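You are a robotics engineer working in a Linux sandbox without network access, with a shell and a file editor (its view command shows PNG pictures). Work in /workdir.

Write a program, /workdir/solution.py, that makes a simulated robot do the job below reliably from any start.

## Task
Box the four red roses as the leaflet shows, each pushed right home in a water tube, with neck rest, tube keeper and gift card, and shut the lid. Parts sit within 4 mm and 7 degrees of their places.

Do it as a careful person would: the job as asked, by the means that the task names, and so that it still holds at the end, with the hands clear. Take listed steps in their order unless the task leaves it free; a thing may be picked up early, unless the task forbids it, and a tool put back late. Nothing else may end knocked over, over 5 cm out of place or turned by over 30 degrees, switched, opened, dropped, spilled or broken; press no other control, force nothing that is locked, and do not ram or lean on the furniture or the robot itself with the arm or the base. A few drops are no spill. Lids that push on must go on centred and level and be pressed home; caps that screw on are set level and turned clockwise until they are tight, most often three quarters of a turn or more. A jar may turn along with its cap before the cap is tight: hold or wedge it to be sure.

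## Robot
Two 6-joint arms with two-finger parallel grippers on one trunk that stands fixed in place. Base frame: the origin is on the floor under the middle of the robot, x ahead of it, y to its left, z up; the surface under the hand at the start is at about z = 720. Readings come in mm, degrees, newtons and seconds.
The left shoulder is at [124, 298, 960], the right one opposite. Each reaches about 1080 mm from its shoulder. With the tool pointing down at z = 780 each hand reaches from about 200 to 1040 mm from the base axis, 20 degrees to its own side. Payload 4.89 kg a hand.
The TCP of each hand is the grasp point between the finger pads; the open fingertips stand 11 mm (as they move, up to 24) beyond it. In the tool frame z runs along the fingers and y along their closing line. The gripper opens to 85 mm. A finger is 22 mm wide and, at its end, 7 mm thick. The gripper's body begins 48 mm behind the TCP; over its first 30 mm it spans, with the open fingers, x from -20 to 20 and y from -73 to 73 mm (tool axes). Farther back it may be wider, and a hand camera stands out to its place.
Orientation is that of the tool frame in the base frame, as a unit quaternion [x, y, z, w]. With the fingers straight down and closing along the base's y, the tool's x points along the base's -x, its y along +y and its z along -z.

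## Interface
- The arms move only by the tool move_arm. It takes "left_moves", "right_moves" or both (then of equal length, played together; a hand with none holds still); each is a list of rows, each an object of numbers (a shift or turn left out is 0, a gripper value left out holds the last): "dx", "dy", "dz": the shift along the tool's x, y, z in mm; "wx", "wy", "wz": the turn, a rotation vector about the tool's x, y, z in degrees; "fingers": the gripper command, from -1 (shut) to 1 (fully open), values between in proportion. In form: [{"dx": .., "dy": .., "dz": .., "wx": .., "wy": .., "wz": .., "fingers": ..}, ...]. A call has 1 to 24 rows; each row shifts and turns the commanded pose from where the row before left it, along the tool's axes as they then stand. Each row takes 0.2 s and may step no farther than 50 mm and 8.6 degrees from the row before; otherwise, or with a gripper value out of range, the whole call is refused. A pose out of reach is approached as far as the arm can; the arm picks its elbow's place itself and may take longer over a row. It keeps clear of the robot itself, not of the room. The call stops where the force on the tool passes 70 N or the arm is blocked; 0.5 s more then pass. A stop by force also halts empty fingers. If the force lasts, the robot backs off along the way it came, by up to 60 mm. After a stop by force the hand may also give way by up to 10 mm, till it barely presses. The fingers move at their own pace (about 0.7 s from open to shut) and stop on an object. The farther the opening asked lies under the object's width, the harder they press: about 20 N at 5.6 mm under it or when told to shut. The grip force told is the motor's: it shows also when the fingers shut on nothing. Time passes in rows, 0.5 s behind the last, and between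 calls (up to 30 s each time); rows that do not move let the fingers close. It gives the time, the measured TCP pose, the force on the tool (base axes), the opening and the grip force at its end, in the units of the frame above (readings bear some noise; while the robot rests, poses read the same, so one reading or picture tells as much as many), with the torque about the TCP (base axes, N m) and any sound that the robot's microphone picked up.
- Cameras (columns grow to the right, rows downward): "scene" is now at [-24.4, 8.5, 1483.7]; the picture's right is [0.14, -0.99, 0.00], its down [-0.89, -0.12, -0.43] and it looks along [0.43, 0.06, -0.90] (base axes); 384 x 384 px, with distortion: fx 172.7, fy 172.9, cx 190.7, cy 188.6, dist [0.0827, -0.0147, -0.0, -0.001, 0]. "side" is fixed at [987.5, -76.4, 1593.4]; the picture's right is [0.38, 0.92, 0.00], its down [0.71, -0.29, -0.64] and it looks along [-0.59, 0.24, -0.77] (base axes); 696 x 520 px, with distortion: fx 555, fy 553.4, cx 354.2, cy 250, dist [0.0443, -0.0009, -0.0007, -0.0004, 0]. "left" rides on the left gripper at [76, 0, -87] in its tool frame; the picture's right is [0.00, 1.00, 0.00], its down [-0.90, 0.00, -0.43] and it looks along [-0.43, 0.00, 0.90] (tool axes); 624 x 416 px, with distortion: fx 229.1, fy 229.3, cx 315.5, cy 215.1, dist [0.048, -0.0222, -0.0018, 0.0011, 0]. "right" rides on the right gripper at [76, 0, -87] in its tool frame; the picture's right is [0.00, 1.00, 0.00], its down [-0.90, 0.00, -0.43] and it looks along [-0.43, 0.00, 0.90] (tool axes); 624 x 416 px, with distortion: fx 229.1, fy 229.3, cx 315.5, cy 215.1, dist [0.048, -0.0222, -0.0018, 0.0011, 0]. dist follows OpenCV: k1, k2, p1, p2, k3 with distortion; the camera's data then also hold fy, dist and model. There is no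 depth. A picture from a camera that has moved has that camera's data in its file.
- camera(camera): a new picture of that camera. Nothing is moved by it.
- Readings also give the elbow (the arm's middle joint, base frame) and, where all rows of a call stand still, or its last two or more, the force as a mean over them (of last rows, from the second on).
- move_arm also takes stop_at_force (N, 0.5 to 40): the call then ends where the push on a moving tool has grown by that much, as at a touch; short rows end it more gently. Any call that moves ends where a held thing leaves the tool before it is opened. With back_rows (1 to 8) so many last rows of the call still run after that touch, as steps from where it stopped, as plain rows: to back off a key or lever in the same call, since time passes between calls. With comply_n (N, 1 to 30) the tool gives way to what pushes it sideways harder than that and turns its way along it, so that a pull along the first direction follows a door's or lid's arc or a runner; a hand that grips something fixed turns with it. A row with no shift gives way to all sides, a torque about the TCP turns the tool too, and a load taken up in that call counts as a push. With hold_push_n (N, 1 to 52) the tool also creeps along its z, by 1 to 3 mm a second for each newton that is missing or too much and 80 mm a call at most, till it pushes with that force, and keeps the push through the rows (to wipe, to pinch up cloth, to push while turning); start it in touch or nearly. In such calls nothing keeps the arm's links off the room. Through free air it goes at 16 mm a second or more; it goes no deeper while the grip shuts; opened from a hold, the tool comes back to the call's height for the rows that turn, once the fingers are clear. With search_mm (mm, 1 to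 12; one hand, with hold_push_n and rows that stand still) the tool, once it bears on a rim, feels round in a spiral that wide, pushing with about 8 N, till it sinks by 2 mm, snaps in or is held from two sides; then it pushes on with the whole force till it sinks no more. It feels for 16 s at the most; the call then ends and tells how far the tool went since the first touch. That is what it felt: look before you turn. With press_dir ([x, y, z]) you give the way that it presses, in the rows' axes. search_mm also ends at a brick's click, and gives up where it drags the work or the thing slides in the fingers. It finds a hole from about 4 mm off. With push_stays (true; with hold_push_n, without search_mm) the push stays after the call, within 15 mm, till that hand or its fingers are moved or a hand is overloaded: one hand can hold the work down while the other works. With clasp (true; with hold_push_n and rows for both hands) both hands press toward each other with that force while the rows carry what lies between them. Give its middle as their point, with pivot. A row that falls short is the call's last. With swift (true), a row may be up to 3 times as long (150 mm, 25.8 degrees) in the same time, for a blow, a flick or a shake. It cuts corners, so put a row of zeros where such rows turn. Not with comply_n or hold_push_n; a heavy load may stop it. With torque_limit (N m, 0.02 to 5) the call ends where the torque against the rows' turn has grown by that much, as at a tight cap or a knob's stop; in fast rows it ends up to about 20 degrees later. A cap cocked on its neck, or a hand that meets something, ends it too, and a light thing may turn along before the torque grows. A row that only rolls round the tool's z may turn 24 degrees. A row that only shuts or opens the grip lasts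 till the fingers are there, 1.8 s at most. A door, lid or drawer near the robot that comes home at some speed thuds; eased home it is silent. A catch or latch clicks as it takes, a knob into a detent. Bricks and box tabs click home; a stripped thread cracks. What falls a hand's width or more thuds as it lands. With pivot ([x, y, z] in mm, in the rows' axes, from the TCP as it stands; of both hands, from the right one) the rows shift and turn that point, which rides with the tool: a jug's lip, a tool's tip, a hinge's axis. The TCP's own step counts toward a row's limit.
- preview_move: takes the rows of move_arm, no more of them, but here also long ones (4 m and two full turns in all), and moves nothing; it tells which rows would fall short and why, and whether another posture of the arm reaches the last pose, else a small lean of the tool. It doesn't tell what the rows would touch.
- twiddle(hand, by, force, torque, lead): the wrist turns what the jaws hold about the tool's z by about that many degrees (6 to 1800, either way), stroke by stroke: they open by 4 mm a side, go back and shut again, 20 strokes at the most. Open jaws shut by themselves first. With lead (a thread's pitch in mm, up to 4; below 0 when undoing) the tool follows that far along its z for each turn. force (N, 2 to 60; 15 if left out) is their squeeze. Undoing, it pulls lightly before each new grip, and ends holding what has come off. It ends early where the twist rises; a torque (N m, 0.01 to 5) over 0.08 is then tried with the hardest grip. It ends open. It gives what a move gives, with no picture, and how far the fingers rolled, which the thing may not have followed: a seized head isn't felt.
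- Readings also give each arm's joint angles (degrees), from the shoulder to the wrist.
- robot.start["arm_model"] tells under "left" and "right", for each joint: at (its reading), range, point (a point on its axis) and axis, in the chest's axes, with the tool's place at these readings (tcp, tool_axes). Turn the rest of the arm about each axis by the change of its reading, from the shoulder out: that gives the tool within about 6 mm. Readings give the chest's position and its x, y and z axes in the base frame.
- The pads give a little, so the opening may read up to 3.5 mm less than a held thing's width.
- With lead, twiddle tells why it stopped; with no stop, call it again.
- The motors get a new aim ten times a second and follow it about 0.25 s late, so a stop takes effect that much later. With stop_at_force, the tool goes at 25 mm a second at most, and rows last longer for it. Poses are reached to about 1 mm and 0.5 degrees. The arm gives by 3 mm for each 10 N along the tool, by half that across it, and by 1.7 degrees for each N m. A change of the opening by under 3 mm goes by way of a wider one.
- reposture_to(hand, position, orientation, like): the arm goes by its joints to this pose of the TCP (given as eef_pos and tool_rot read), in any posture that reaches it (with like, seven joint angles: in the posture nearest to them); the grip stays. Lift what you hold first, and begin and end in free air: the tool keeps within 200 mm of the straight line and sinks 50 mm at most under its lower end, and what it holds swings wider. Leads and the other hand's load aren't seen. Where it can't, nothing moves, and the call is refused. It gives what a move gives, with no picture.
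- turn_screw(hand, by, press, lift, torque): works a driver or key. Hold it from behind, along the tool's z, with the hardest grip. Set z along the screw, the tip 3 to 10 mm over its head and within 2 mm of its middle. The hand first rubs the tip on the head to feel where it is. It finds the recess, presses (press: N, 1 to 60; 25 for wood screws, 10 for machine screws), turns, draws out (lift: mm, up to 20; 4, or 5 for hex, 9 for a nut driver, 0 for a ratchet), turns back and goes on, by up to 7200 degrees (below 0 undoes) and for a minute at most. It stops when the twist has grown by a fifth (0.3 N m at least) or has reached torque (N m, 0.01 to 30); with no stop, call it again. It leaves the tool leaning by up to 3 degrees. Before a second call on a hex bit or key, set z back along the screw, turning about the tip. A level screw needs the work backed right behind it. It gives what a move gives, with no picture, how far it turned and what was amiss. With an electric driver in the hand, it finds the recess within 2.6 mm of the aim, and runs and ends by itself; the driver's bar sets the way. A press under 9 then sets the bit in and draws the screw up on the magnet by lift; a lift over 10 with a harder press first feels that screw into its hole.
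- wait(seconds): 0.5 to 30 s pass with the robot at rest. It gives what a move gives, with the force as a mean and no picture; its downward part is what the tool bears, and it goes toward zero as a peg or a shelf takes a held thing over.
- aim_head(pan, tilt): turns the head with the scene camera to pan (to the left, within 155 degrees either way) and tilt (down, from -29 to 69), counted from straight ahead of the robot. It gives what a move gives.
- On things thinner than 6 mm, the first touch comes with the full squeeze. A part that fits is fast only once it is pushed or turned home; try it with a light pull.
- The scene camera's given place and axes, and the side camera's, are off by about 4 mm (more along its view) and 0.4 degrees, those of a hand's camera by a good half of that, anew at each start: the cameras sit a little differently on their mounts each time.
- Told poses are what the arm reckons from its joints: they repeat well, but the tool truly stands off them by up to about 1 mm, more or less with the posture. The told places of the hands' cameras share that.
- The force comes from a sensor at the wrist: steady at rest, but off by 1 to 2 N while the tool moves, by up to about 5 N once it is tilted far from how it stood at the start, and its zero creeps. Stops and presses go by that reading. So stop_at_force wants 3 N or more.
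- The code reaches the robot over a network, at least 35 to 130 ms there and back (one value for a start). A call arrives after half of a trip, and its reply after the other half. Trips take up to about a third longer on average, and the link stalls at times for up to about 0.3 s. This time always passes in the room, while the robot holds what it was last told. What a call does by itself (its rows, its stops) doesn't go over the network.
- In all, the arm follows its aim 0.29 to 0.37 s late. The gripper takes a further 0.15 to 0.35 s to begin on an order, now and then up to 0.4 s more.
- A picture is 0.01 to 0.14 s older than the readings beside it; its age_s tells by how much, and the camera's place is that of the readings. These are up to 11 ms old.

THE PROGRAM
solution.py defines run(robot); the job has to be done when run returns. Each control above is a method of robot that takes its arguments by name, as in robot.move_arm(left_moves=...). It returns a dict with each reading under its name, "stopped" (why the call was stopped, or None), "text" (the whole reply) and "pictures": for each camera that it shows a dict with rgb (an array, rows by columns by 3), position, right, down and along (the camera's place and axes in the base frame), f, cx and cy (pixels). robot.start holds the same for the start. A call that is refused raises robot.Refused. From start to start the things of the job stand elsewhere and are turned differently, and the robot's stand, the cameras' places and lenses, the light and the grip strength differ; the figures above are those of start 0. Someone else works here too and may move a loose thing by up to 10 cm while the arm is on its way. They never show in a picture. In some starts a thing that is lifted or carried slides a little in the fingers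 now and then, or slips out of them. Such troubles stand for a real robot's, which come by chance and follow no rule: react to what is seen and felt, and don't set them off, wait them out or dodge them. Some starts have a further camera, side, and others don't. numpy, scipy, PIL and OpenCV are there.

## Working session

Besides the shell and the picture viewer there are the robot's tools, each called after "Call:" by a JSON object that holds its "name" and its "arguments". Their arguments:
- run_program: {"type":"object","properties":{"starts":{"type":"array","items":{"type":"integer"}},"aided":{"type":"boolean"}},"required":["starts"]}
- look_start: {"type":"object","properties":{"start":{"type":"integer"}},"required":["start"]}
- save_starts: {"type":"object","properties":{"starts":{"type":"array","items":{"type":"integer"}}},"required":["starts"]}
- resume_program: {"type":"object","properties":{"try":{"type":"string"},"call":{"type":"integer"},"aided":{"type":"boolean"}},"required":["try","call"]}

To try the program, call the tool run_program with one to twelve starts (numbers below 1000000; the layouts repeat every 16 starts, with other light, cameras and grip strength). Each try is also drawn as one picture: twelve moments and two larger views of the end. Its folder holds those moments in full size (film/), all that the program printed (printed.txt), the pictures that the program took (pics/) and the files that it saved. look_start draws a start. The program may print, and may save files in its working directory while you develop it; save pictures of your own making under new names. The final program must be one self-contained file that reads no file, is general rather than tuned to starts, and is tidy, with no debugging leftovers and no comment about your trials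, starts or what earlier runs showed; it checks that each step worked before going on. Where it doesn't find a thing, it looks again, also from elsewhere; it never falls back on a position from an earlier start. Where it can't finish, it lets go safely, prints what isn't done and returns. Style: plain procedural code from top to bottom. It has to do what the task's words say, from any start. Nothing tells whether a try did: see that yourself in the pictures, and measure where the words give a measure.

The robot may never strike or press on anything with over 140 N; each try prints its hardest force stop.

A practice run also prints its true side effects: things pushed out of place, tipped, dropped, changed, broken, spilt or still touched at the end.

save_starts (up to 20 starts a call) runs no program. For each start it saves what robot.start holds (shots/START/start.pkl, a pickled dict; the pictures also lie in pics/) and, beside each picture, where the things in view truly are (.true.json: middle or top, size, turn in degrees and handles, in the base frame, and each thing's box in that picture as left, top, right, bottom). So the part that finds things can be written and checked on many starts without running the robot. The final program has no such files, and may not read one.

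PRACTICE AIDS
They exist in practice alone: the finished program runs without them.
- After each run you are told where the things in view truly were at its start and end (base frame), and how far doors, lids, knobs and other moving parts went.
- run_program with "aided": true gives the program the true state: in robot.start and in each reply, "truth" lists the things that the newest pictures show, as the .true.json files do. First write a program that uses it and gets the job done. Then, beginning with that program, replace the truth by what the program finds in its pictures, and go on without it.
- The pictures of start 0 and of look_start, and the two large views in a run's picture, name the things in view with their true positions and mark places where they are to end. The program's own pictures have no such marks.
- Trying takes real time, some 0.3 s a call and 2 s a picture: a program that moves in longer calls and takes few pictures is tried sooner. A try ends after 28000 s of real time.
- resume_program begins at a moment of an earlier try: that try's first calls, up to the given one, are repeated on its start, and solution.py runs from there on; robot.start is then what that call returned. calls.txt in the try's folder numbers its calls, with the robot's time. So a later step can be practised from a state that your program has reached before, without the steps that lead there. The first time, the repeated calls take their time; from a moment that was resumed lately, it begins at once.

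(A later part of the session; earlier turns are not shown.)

```bash
cd /workdir && ls && cat dev/base.py && cat dev/t1.py
```

```text
dev
pics
runs
shots
solution.py
start0
summ.py
import numpy as np, cv2, pickle
from scipy.spatial.transform import Rotation as Rot
DOWN = np.array([[-1.,0,0],[0,1,0],[0,0,-1]])
CAM = np.array([76.,0,-87])
S = {}
def rot(axis, deg):
    return Rot.from_rotvec(np.radians(deg)*np.array(axis,float)).as_matrix()
def RZ(d): return rot([0,0,1],d)
def RY(d): return rot([0,1,0],d)
def RX(d): return rot([1,0,0],d)
def pose(h):
    r=S['r']
    return np.array(r[h+'_eef_pos'],float), Rot.from_quat(r[h+'_tool_rot']).as_matrix()
def rows_to(p0,R0,p1,R1,step=45,turn=8,n=None):
    rv=Rot.from_matrix(R0.T@R1).as_rotvec(degrees=True)
    if n is None: n=max(1,int(np.ceil(max(np.linalg.norm(p1-p0)/step,np.linalg.norm(rv)/turn))))
    out=[];R=R0
    for i in range(n):
        d=R.T@(p1-p0)/n
        out.append(dict(dx=d[0],dy=d[1],dz=d[2],wx=rv[0]/n,wy=rv[1]/n,wz=rv[2]/n))
        R=R@Rot.from_rotvec(rv/n,degrees=True).as_matrix()
    return [{k:float(v) for k,v in r.items()} for r in out]
def go(h,p,R=None,step=45,fingers=None,**kw):
    p0,R0=pose(h)
    R=R0 if R is None else R
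    p=np.array(p,float)
    rows=rows_to(p0,R0,p,R,step)
    if fingers is not None: rows[0]['fingers']=fingers
    for i in range(0,len(rows),24):
        S['r']=S['robot'].move_arm(**{h+'_moves':rows[i:i+24]},**kw)
        if S['r']['stopped']: break
    q,Q=pose(h)
    print(h,'go',np.round(p,1),'err',np.round(q-p,1),round(np.degrees(Rot.from_matrix(Q.T@R).magnitude()),2),S['r']['stopped'],S['r'][h+'_force'],S['r'][h+'_joint angles'],S['r']['clock'])
    return S['r']
def grip(h,gap):
    S['r']=S['robot'].move_arm(**{h+'_moves':[{'fingers':float(np.clip(gap/42.5-1,-1,1))}]})
    print(h,'grip',gap,S['r'][h+'_finger_gap'],S['r'][h+'_grasp_force'],S['r'][h+'_force'])
def snap(cam,name=None):
    r=S['robot'].camera(camera=cam)
    p=r['pictures'][cam]
    if name:
        pickle.dump(dict(pic=p,truth=r.get('truth'),r={k:v for k,v in S['r'].items() if k not in('pictures',)}),open(name+'.pkl','wb'))
    return p
def look(h,c,R,name):
    go(h,np.array(c)-R@CAM,R)
    return snap(h,name)
def show(h,tag=''):
    r=S['r'];p,R=pose(h)
    print(tag,np.round(p,1),r[h+'_force'],r.get(h+'_mean force'),r[h+'_moment'],r[h+'_finger_gap'],r[h+'_grasp_force'],r['stopped'],[l for l in r['text'].split('\n') if 'sound' in l or 'hear' in l])
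def fine(h,p,R,n=3):
    for i in range(n):
        q,Q=pose(h)
        e=np.linalg.norm(q-p),np.degrees(Rot.from_matrix(Q.T@R).magnitude())
        print('  fine',np.round(q-p,2),round(e[1],2))
        if e[0]<0.3 and e[1]<0.2:break
        S['r']=S['robot'].move_arm(**{h+'_moves':rows_to(q,Q,np.array(p),R)+[{}]})
def wait(t=0.5):
    S['r']=S['robot'].wait(seconds=t)
def step(h,d,n=1,**kw):
    p,R=pose(h)
    S['r']=S['robot'].move_arm(**{h+'_moves':rows_to(p,R,p+np.array(d),R,n=n)},**kw)
def truth(cam,*names):
    r=S['robot'].camera(camera=cam)
    for t in r['truth']:
        if any(n in t['name'] for n in names): print('   T',t['name'],t['centre'],t.get('yaw'),t.get('tilt'),t.get('now'))
def aim(c,target,roll=0):
    """tool pose with camera at c looking at target"""
    a=np.array(target,float)-c;a/=np.linalg.norm(a)
    y=np.cross([0,0,1.],a);y/=np.linalg.norm(y)
    if roll:y=rot(a,roll)@y
    x=np.cross(y,a)
    return np.c_[x,y,a]@RY(25.47)
def path(h,poses,step=45,turn=8,fingers=None,**kw):
    p0,R0=pose(h);rows=[]
    for p,R in poses:
        p=np.array(p,float);rows+=rows_to(p0,R0,p,R,step,turn);p0,R0=p,R
    if fingers is not None: rows[0]['fingers']=fingers/42.5-1
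    for i in range(0,len(rows),24):
        S['r']=S['robot'].move_arm(**{h+'_moves':rows[i:i+24]},**kw)
        if S['r']['stopped']: break
    q,Q=pose(h);e=np.linalg.norm(q-p0)
    if S['r']['stopped'] or e>3: print('!!',h,np.round(p0),'err',np.round(q-p0,1),S['r']['stopped'],S['r'][h+'_force'],S['r'][h+'_finger_gap'],[l for l in S['r']['text'].split('\n') if 'short' in l])
    snd=[l for l in S['r']['text'].split('\n') if 'sound' in l or 'heard' in l]
    if snd:print('SOUND',snd)
def reach(h,poses):
    p0,R0=pose(h);rows=[]
    for p,R in poses:
        p=np.array(p,float);rows+=rows_to(p0,R0,p,R,n=1);p0,R0=p,R
    r=S['robot'].preview_move(**{h+'_moves':rows})
    return 'every row is in reach' in r
def nudge(h,p,R,tol=0.5):
    for i in range(4):
        q,Q=pose(h)
        if np.linalg.norm((q-p)[:2])<tol and abs(q[2]-p[2])<1 and Rot.from_matrix(Q.T@R).magnitude()<0.008:break
        S['r']=S['robot'].move_arm(**{h+'_moves':rows_to(q,Q,np.array(p),R)+[{}]})
K={}
def see(cam,name=None):
    r=S['robot'].camera(camera=cam)
    if name: pickle.dump(dict(pic=r['pictures'][cam],truth=r['truth'],r={k:v for k,v in S['r'].items() if k not in('pictures',)}),open(name+'.pkl','wb'))
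    new={}
    for t in r['truth']: new.setdefault(t['name'],[]).append(t)
    return new
def inhand(name,tag):
    T=see('right',tag).get(name,[])
    p,R=pose('right')
    if not T: print(tag,'not seen');return
    t=min(T,key=lambda t:np.linalg.norm(np.array(t['centre'])-p))
    print('  in hand',tag,np.round(R.T@(t['centre']-p),1),t['yaw'],t['tilt'],'gap',S['r']['right_finger_gap'])
    return t
def box():
    b=K['long rose box'][0];return np.r_[b['centre'][:2],720.],RZ(b['yaw'])
def refresh(tag=None):
    n=see('right',tag)
    for k,v in n.items():
        if len(v)==1 and 'red rose' not in k and 'water' not in k:
            if k in K and np.linalg.norm(np.subtract(K[k][0]['centre'],v[0]['centre']))>4: print('  changed',k,K[k][0]['centre'],v[0]['centre'],v[0].get('yaw'))
            K[k]=v
    return n
PARK=([750,480,1150],DOWN)
def plate(name,u,depth,H):
    t=K[name][0]
    for k in range(2):
        R=RZ(t['yaw']+180)@DOWN
        top=np.r_[t['centre'][:2],t['foot_top_z'][1]]
        g=top+[0,0,24-depth]
        p,Q=pose('right')
        path('right',[(np.r_[p[:2],max(p[2],900)],Q),(np.r_[g[:2],900],R),(np.r_[g[:2],840],R)],fingers=20)
        t0=t;refresh(name[:4]+'_pre');t=K[name][0]
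        if np.linalg.norm(np.subtract(t0['centre'],t['centre']))<2:break
    path('right',[(g,R)],step=10,stop_at_force=6);nudge('right',g,R)
    grip('right',0);inhand(name,name[:4]+'_grip')
    path('right',[(g+[0,0,25],R)],step=8)
    o,B=box();Rb=B@RZ(90)@DOWN
    c=o+B@[u,0,3+H+24-depth]
    path('right',[(np.r_[g[:2],880],R),(np.r_[c[:2]+[-40,0],880],RZ(45)@Rb),(c+[0,0,72],Rb)])
    refresh();t=inhand(name,name[:4]+'_over')
    path('left',[([o[0],o[1]-u+170,1100],RZ(-90)@DOWN),([o[0]-10,o[1]-u+140,880],RZ(-90)@RY(-15)@DOWN)]);see('left',name[:4]+'_obs')
    path('left',[([o[0],o[1]-u+170,1100],RZ(-90)@DOWN),PARK])
    Ry=RZ(14)@Rb
    nudge('right',c+[0,0,70],Ry)
    path('right',[(c+[0,0,53],Ry)],step=4,stop_at_force=4);show('right','below rim')
    path('right',[(c+[0,0,53],Rb)],turn=4);nudge('right',c+[0,0,53],Rb);show('right','square');inhand(name,name[:4]+'_sq');refresh()
    path('right',[(c+[0,0,-5],Rb)],step=5,stop_at_force=8);show('right','seat %.1f'%(pose('right')[0][2]-c[2]))
    grip('right',20)
    path('right',[(c+[0,0,110],Rb)],step=25);refresh(name[:4]+'_done')
    t=K[name][0];o,B=box();print('PLACED',name,np.round(B.T@(t['centre']-o),1),t['yaw'],t['tilt'])
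def card():
    name='gift card';t=K[name][0]
    for k in range(2):
        C=RZ(t['yaw'])@RX(t['tilt'])
        R=C@RZ(180)@DOWN
        g=np.array(t['centre'])+C@[0,0,27+24-9]
        p,Q=pose('right')
        path('right',[(np.r_[p[:2],max(p[2],900)],Q),(np.r_[g[:2],900],R),(g+C@[0,0,45],R)],fingers=20)
        t0=t;refresh('card_pre');t=K[name][0]
        if np.linalg.norm(np.subtract(t0['centre'],t['centre']))<2:break
    path('right',[(g,R)],step=10,stop_at_force=6);nudge('right',g,R)
    grip('right',0);inhand(name,'card_grip')
    path('right',[(g+C@[0,0,25],R)],step=8)
    o,B=box();Rb=B@RZ(180)@DOWN
    c=o+B@[-42.5,-78.3,65+24]
    path('right',[(np.r_[g[:2],880],R),(np.r_[c[:2],880],Rb),(c+[0,0,52],Rb)])
    nudge('right',c+[0,0,52],Rb);refresh();inhand(name,'card_over')
    path('right',[(c+[0,0,18],Rb)],step=5,stop_at_force=4);nudge('right',c+[0,0,18],Rb);inhand(name,'card_low')
    path('right',[(c,Rb)],step=4,stop_at_force=4);show('right','card down %.1f'%(pose('right')[0][2]-c[2]))
    grip('right',12)
    path('right',[(c+[0,0,60],Rb)],step=25);refresh('card_done')
    t=K[name][0];o,B=box();print('PLACED',name,np.round(B.T@(t['centre']-o),1),t['yaw'],t['tilt'])
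G=np.array([0,0,21.])
def rose(i,t,tube,lane):
    name=t['name'];L=t['size'][2];tag='r%d_'%i
    o,B=box()
    sl=20/(L-26)
    tip=np.array([t['centre'][0]-L/2+1,t['centre'][1],723])
    ax=np.array([np.cos(sl),0,np.sin(sl)])
    g=tip+86*ax
    side=(B.T@(g-o))[0]-183
    R=RX(max(0,57-side)*0.8)@RY(30)@DOWN
    p,Q=pose('right')
    path('right',[(np.r_[p[:2],max(p[2],900)],Q),(np.r_[g[:2],900],R),(g-R@G-60*R[:,2],R)],fingers=16)
    n=see('right',tag+'pre')
    if not any(np.linalg.norm(np.subtract(x['centre'],t['centre']))<3 for x in n.get(name,[])): print('  ROSE MOVED',n.get(name));return
    path('right',[(g-R@G-8*R[:,2],R)],step=15,stop_at_force=6);nudge('right',g-R@G-8*R[:,2],R)
    path('right',[(g-R@G+4*R[:,2],R)],step=2,stop_at_force=3.5)
    p=pose('right')[0]+[0,0,.5];nudge('right',p,R)
    grip('right',0);inhand(name,tag+'grip')
    p,Q=pose('right');tipT=Q.T@(tip-p);tipT[1]=0;axT=Q.T@ax;axT[1]=0;axT/=np.linalg.norm(axT)
    print('  tip',np.round(tipT,1))
    A=np.c_[axT,[0,1,0],np.cross(axT,[0,1,0])]
    def P(at,az,el,roll=0):
        Rr=RZ(az)@RY(-el)@RX(roll)@A.T
        return np.array(at)-Rr@(tipT+86*axT),Rr
    path('right',[(p+[0,0,30],R)],step=10)
    path('right',[P(np.r_[g[:2],880],0,4)]);inhand(name,tag+'up')
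    m=np.r_[tube['centre'][:2],tube['foot_top_z'][1]]
    mid=np.r_[o[0]-70,o[1]-60,930]
    path('right',[P(mid,20,60)])
    for az in (45,55,65,75,85,95):
        if reach('right',[P(m+[0,0,125],az,90),P(m+[0,0,15],az,90)]):break
    print('  az',az,m)
    path('right',[P(np.r_[m[0]-40,m[1]-90,935],az,90),P(m+[0,0,120],az,90),P(m+[0,0,96],az,90)]);nudge('right',*P(m+[0,0,96],az,90))
    tr=inhand(name,tag+'over')
    n=see('right')
    if not any(np.linalg.norm(np.subtract(x['centre'],tube['centre']))<3 for x in n.get('water tube',[])): print('  TUBE MOVED',n.get('water tube'))
    path('right',[P(m+[0,0,86-58],az,90)],step=5,stop_at_force=4)
    if S['r']['stopped']: inhand(name,tag+'stuck');return
    path('right',[P(m+[0,0,86-75],az,90)],step=2,stop_at_force=10);show('right','  home %.1f'%(pose('right')[0][2]-P(m+[0,0,86],az,90)[0][2]))
    inhand(name,tag+'home')
    path('right',[P(m+[0,0,86-20],az,90)],step=10);path('right',[P(m+[0,0,125],az,90)],step=20)
    inhand(name,tag+'lift');inhand('water tube',None)
    o,B=box();yb=np.degrees(np.arctan2(B[1,0],B[0,0]))
    roll={51:20,17:0,-17:0,-51:-12}[lane]
    c=o+B@[-164.5+86,lane,30.5]
    path('right',[P(np.r_[m[0]-60,m[1]-90,940],az,80),P(np.r_[o[0]-40,o[1]+60,930],0,55),P(np.r_[o[0]-30,c[1],900],yb,20),P(c+[-10,0,90],yb,0,roll),P(c+[0,0,45],yb,0,roll)])
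    nudge('right',*P(c+[0,0,45],yb,0,roll));inhand(name,tag+'box');refresh()
    path('right',[P(c+[0,0,-4],yb,0,roll)],step=4,stop_at_force=3.5);show('right','  laid %.1f'%(pose('right')[0][2]-P(c,yb,0,roll)[0][2]))
    inhand(name,tag+'laid')
    grip('right',13)
    p,Q=pose('right')
    path('right',[(p-30*Q[:,2],Q),(p-30*Q[:,2]+[-10,0,70],Q)],step=15)
    n=refresh(tag+'done');o,B=box()
    for k in (name,'water tube'):
        for x in n.get(k,[]):
            q=B.T@(x['centre']-o)
            if abs(q[1]-lane)<15 and abs(q[0])<180: print('PLACED',k,np.round(q,1),x['yaw'],x['tilt'])
def lid():
    refresh();o,B=box()
    def P(th,gap):
        psi=min(100,max(th,58))
        E=np.array([0,84-185*np.cos(np.radians(th)),64+185*np.sin(np.radians(th))])
        w=np.array([0,-np.cos(np.radians(psi)),np.sin(np.radians(psi))]);n=np.array([0,np.sin(np.radians(psi)),np.cos(np.radians(psi))])
        z=-w;y=-n;R=B@np.c_[np.cross(y,z),y,z]
        return o+B@(E+n*gap/2+w*(24-11)),R
    p,R=P(111,14);p0,Q=pose('right')
    path('right',[(np.r_[o[0]-20,p0[1],1050],Q),(p-70*R[:,2],R),(p-40*R[:,2],R)],fingers=30);see('right','lid_pre')
    path('right',[(p,R)],step=8,stop_at_force=4);see('right','lid_on')
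    grip('right',14)
    for th in (100,90,75):
        path('right',[P(th,14)],step=10,stop_at_force=6);print(th,see('right')['rose box lid'][0]['now'],S['r']['right_force'])
    path('right',[P(65,36)],step=10,fingers=36)
    for th in (55,45,35,25,15,8,3,0,-3):
        path('right',[P(th,36)],step=8,stop_at_force=6);print(th,see('right','lid_%d'%th if th in(45,8) else None)['rose box lid'][0]['now'],S['r']['right_force'])
    p,R=pose('right')
    path('right',[(p+B@[0,-12,0],R),(p+B@[0,-12,90],R)],step=10);print(see('right','lid_end')['rose box lid'][0]['now'])
def run(robot):
    S['robot']=robot;S['r']=robot.start
    for h in('left','right'):
        p,R=pose(h);path(h,[(np.r_[p[:2],1100],DOWN)])
    path('left',[([400,330,1080],RY(8)@DOWN)]);path('right',[([400,-200,1080],RY(8)@DOWN)])
    see('left','sv_l');see('right','sv_r')
    path('left',[PARK])
    path('right',[([440,30,1120],RY(8)@DOWN)])
    K.update(see('right','sv_c'))
    roses=sorted(K['long red rose']+K['short red rose'],key=lambda t:-t['centre'][1]);tubes=sorted(K['water tube'],key=lambda t:t['centre'][0])
    print(len(roses),len(tubes))
    o,B=box()
    for k,(c,yaw) in enumerate([([0,-40,260],0),([-90,-10,220],-90),([90,-10,220],90)]):
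        R=RZ(yaw)@DOWN;path('right',[(o+B@c-R@CAM,R)]);wait();see('right','cal%d'%k)
    card()
    plate('neck rest',11.8,18,38)
    for i,lane in enumerate([17,51,-51,-17]):
        rose(i,roses[i],tubes[i],lane)
    plate('tube keeper',-145,16,54)
    lid()
```

```bash
cd /workdir && cat dev/geo.py dev/mont.py dev/fit1.py summ.py && ls runs && ls shots/0
```

```text
import cv2,pickle,numpy as np
from scipy.spatial.transform import Rotation as Rot
from scipy.optimize import least_squares
from mont import load
def cam(p,d=None):
    M=np.array([p['right'],p['down'],p['along']],float)
    u,_,v=np.linalg.svd(M);M=u@v
    c=np.array(p['position'],float)
    if d is not None:
        c=c+M.T@d[:3]; M=Rot.from_rotvec(d[3:],degrees=True).as_matrix().T@M
    return c,M
def proj(p,P,d=None):
    c,M=cam(p,d);q=(np.asarray(P,float)-c)@M.T
    x,y=q[...,0]/q[...,2],q[...,1]/q[...,2]
    k1,k2,p1,p2,k3=p['dist'];r=x*x+y*y;s=1+r*(k1+r*(k2+r*k3))
    return np.stack([p['f']*(x*s+2*p1*x*y+p2*(r+2*x*x))+p['cx'],p['fy']*(y*s+p1*(r+2*y*y)+2*p2*x*y)+p['cy']],-1)
def ray(p,uv,d=None):
    c,M=cam(p,d)
    K=np.array([[p['f'],0,p['cx']],[0,p['fy'],p['cy']],[0,0,1]])
    n=cv2.undistortPoints(np.asarray(uv,float).reshape(-1,1,2),K,np.array(p['dist'],float)).reshape(-1,2)
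    return c,np.c_[n,np.ones(len(n))]@M
def ortho(p,o,ex,ey,xr,yr,sc,d=None,grid=10,gain=1.3):
    xs=np.arange(xr[0],xr[1],1/sc);ys=np.arange(yr[1],yr[0],-1/sc)
    P=np.array(o)+xs[None,:,None]*np.array(ex)+ys[:,None,None]*np.array(ey)
    uv=proj(p,P,d).astype(np.float32)
    im=cv2.remap(p['rgb'][:,:,::-1].copy(),uv[...,0],uv[...,1],cv2.INTER_CUBIC)
    im=np.clip(255*(im/255*gain)**0.8,0,255).astype(np.uint8)
    if grid:
        ov=im.copy()
        for x in range(int(np.ceil(xr[0]/grid))*grid,int(xr[1]),grid):
            X=int(round((x-xr[0])*sc));cv2.line(ov,(X,0),(X,9999),(255,200,0),1)
        for y in range(int(np.ceil(yr[0]/grid))*grid,int(yr[1]),grid):
            Y=int(round((yr[1]-y)*sc));cv2.line(ov,(0,Y),(9999,Y),(255,200,0),1)
        im=cv2.addWeighted(im,.65,ov,.35,0)
        for x in range(int(np.ceil(xr[0]/grid))*grid,int(xr[1]),grid):
            cv2.putText(im,str(x),(int((x-xr[0])*sc)-10,12),0,0.4,(0,255,255),1)
        for y in range(int(np.ceil(yr[0]/grid))*grid,int(yr[1]),grid):
            cv2.putText(im,str(y),(0,int((yr[1]-y)*sc)+4),0,0.4,(0,255,255),1)
    return im
def yawR(d): return Rot.from_euler('z',d,degrees=True).as_matrix()
def save(n,im): cv2.imwrite('/workdir/pics/'+n+'.png',im)
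def draw(p,segs,d=None,sc=2.5,col=(0,255,0)):
    im=cv2.resize(np.clip(255*(p['rgb'][:,:,::-1]/255*1.3)**0.8,0,255).astype(np.uint8),None,fx=sc,fy=sc,interpolation=cv2.INTER_CUBIC)
    c,M=cam(p,d)
    for a,b in segs:
        P=np.linspace(a,b,40);q=(P-c)@M.T;ok=(q[:,2]>20)&(np.hypot(q[:,0],q[:,1])<1.7*q[:,2])
        uv=(proj(p,P[ok],d)+.5)*sc-.5
        if len(uv)>1:cv2.polylines(im,[np.round(uv*16).astype(np.int32)],False,col,1,cv2.LINE_AA,4)
    return im[::-1,::-1]
def boxsegs(lo,hi):
    S=[]
    import itertools
    for ax in range(3):
        for c in itertools.product([0,1],repeat=2):
            a=[0,0,0];o=[i for i in range(3) if i!=ax]
            for i,k in zip(o,c):a[i]=(lo,hi)[k][i]
            b=list(a);a[ax]=lo[ax];b[ax]=hi[ax];S.append((np.array(a,float),np.array(b,float)))
    return S
import cv2,pickle,numpy as np,sys
def load(d,n): return pickle.load(open(f'/workdir/runs/{d}/{n}.pkl','rb'))
def mont(d,names,out,cols=2,sc=1.6,gain=1.3,crop=None,flip=True):
    o=[]
    for n in names:
        im=load(d,n)['pic']['rgb'][:,:,::-1]
        if flip: im=im[::-1,::-1]
        if crop: im=im[crop[1]:crop[3],crop[0]:crop[2]]
        im=np.clip(255*(im/255*gain)**0.8,0,255).astype(np.uint8)
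        im=cv2.resize(im,None,fx=sc,fy=sc,interpolation=cv2.INTER_CUBIC)
        cv2.putText(im,n,(5,20),0,0.7,(0,255,255),2)
        o.append(im)
    while len(o)%cols:o.append(o[0]*0)
    cv2.imwrite('/workdir/pics/'+out+'.png',np.vstack([np.hstack(o[i:i+cols]) for i in range(0,len(o),cols)]))
from geo import *
from scipy.ndimage import map_coordinates
def blocked(V,P):
    r=V['r'];h=V['h'];t=np.array(r[h+'_eef_pos']);R=Rot.from_quat(r[h+'_tool_rot']).as_matrix();g=r[h+'_finger_gap']
    q=(P-t)@R;c=np.array([76,0,-87.]);out=np.zeros(len(P),bool)
    tip=27-13*(g/85)**2
    for x in (15,0,-15):
        s=(x-c[0])/(q[:,0]-c[0]+1e-9);y=np.abs(s*q[:,1]);z=c[2]+s*(q[:,2]-c[2])
        out|=(s>0)&(s<1)&(((z<tip)&(y>g/2-4)&(y<g/2+17+np.maximum(0,tip-22-z)))|((z<-42)&(y<60)))
    return out
def views(d,names,h):
    o=[]
    for n in names:
        V=load(d,n);V['h']=h;V['n']=n
        V['g']=cv2.GaussianBlur(((V['pic']['rgb']/255.)**GAM).mean(2),(0,0),0.5);o.append(V)
    return o
GAM=1.0
def boxmodel(dims,c):
    Li,Wi,zf,Lo,Wo,H=dims
    E=[]
    def add(a,b,n,kind):
        k=int(np.linalg.norm(np.subtract(a,b))/4)
        E.append((np.linspace(a,b,k),np.tile(np.subtract(b,a)/np.linalg.norm(np.subtract(a,b)),(k,1)),np.tile(n,(k,1)),np.full(k,kind)))
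    add([-85,Wi,zf],[0,Wi,zf],[0,-1,0],0);add([30,Wi,zf],[175,Wi,zf],[0,-1,0],0)
    add([30,-Wi,zf],[175,-Wi,zf],[0,1,0],0);add([Li,-76,zf],[Li,76,zf],[-1,0,0],0)
    if c[1]>-81: add([-178,-Wo,H],[178,-Wo,H],[0,-1,0],1)
    elif c[1]<-90: add([30,-Wi,H],[150,-Wi,H],[0,1,0],2)
    if c[0]<180: add([Lo,-78,H],[Lo,78,H],[1,0,0],1)
    if c[0]>-180: add([-Lo,-78,H],[-Lo,78,H],[-1,0,0],1)
    return [np.concatenate(x) for x in zip(*E)]
def meas(V,d,o,R,dims,rad):
    c,M=cam(V['pic'],d);cl=(c-o)@R
    P,T,N,K=boxmodel(dims,cl)
    s=(64-P[:,2])/(cl[2]-P[:,2]);X=P+(cl-P)*s[:,None]
    ok=(K>0)|((np.abs(X[:,0])<178)&(np.abs(X[:,1])<79))
    W=P@R.T+o;q=(W-c)@M.T
    ok&=~blocked(V,W)&(q[:,2]>30)&(np.hypot(q[:,0],q[:,1])<1.6*q[:,2])
    uv=proj(V['pic'],W,d);t=proj(V['pic'],W+T@R.T,d)-uv;n=np.c_[-t[:,1],t[:,0]];n/=np.linalg.norm(n,axis=1)[:,None]
    n*=np.sign(((proj(V['pic'],W+N@R.T,d)-uv)*n).sum(1))[:,None]
    ok&=(uv[:,0]>8)&(uv[:,0]<615)&(uv[:,1]>8)&(uv[:,1]<407)
    ss=np.arange(-rad-1,rad+1.01,.25)
    pr=map_coordinates(V['g'],[uv[:,1,None]+n[:,1,None]*ss,uv[:,0,None]+n[:,0,None]*ss],order=3,mode='nearest')
    gr=pr[:,8:]-pr[:,:-8];k=gr.argmax(1);i=np.arange(len(k));ok&=(k>0)&(k<gr.shape[1]-1)&(gr[i,k]>0.02)
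    k=np.clip(k,1,gr.shape[1]-2);a,b,e=gr[i,k-1],gr[i,k],gr[i,k+1]
    off=ss[k+4]+.25*.5*(a-e)/np.minimum(a-2*b+e,-1e-9)
    return ok,uv+n*off[:,None],n,cl,K
if __name__=='__main__':
  for GAM in (1.0,2.2):
    VS=views('005_start0',['l%d'%i for i in range(11)],'left')+views('005_start0',['r%d'%i for i in range(4)],'right')
    x=np.r_[368,111,-91,np.zeros(12),180,81,3,183,84,64,0]
    def un(x,V): return x[3:9] if V['h']=='left' else x[9:15],np.r_[x[:2],720],yawR(x[2]),x[15:21]
    for rad in (7,4,3):
        ms=[meas(V,*un(x,V),rad) for V in VS]
        def res(x,sep=False):
            o_=[]
            for V,(ok,m,n,cl,K) in zip(VS,ms):
                d,o,R,dims=un(x,V);P=boxmodel(dims,cl)[0]
                o_.append((((proj(V['pic'],P@R.T+o,d)-m)*n).sum(1)-x[21])[ok])
            return o_ if sep else np.r_[np.concatenate(o_),(x[20]-64)*100]
        x=least_squares(res,x,loss='soft_l1',f_scale=.3).x
    print(GAM,np.round(x,2))
    print([(V['n'],len(r),round(float(np.median(np.abs(r))),2)) for V,r in zip(VS,res(x,True))])
    np.save('x5_%d.npy'%GAM,x)
import json,glob,pickle,sys
import numpy as np
for s in range(16):
    d=pickle.load(open(f'shots/{s}/start.pkl','rb'))
    T={}
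    for f in glob.glob(f'shots/{s}/pics/*.true.json'):
        for t in json.load(open(f))['things']:
            T[(t['name'],tuple(t['centre']))]=t
    print('==',s,d['left_eef_pos'],d['right_eef_pos'],d.get('head pan, tilt'),d['chest position'],{c:p['rgb'].shape[:2] for c,p in d['pictures'].items()}, round(d['pictures']['left']['f']))
    o=[]
    for k in sorted(T):
        t=T[k]
        o.append(f"{t['name'].replace(' red rose','').replace('rose box','')[-9:]} {[int(x) for x in t['centre']]} {t.get('yaw')}")
    print('; '.join(o))
002_start0
003_start0
004_start0
005_start0
006_start0
007_start0
008_start0
009_start0
pics
start.pkl
```

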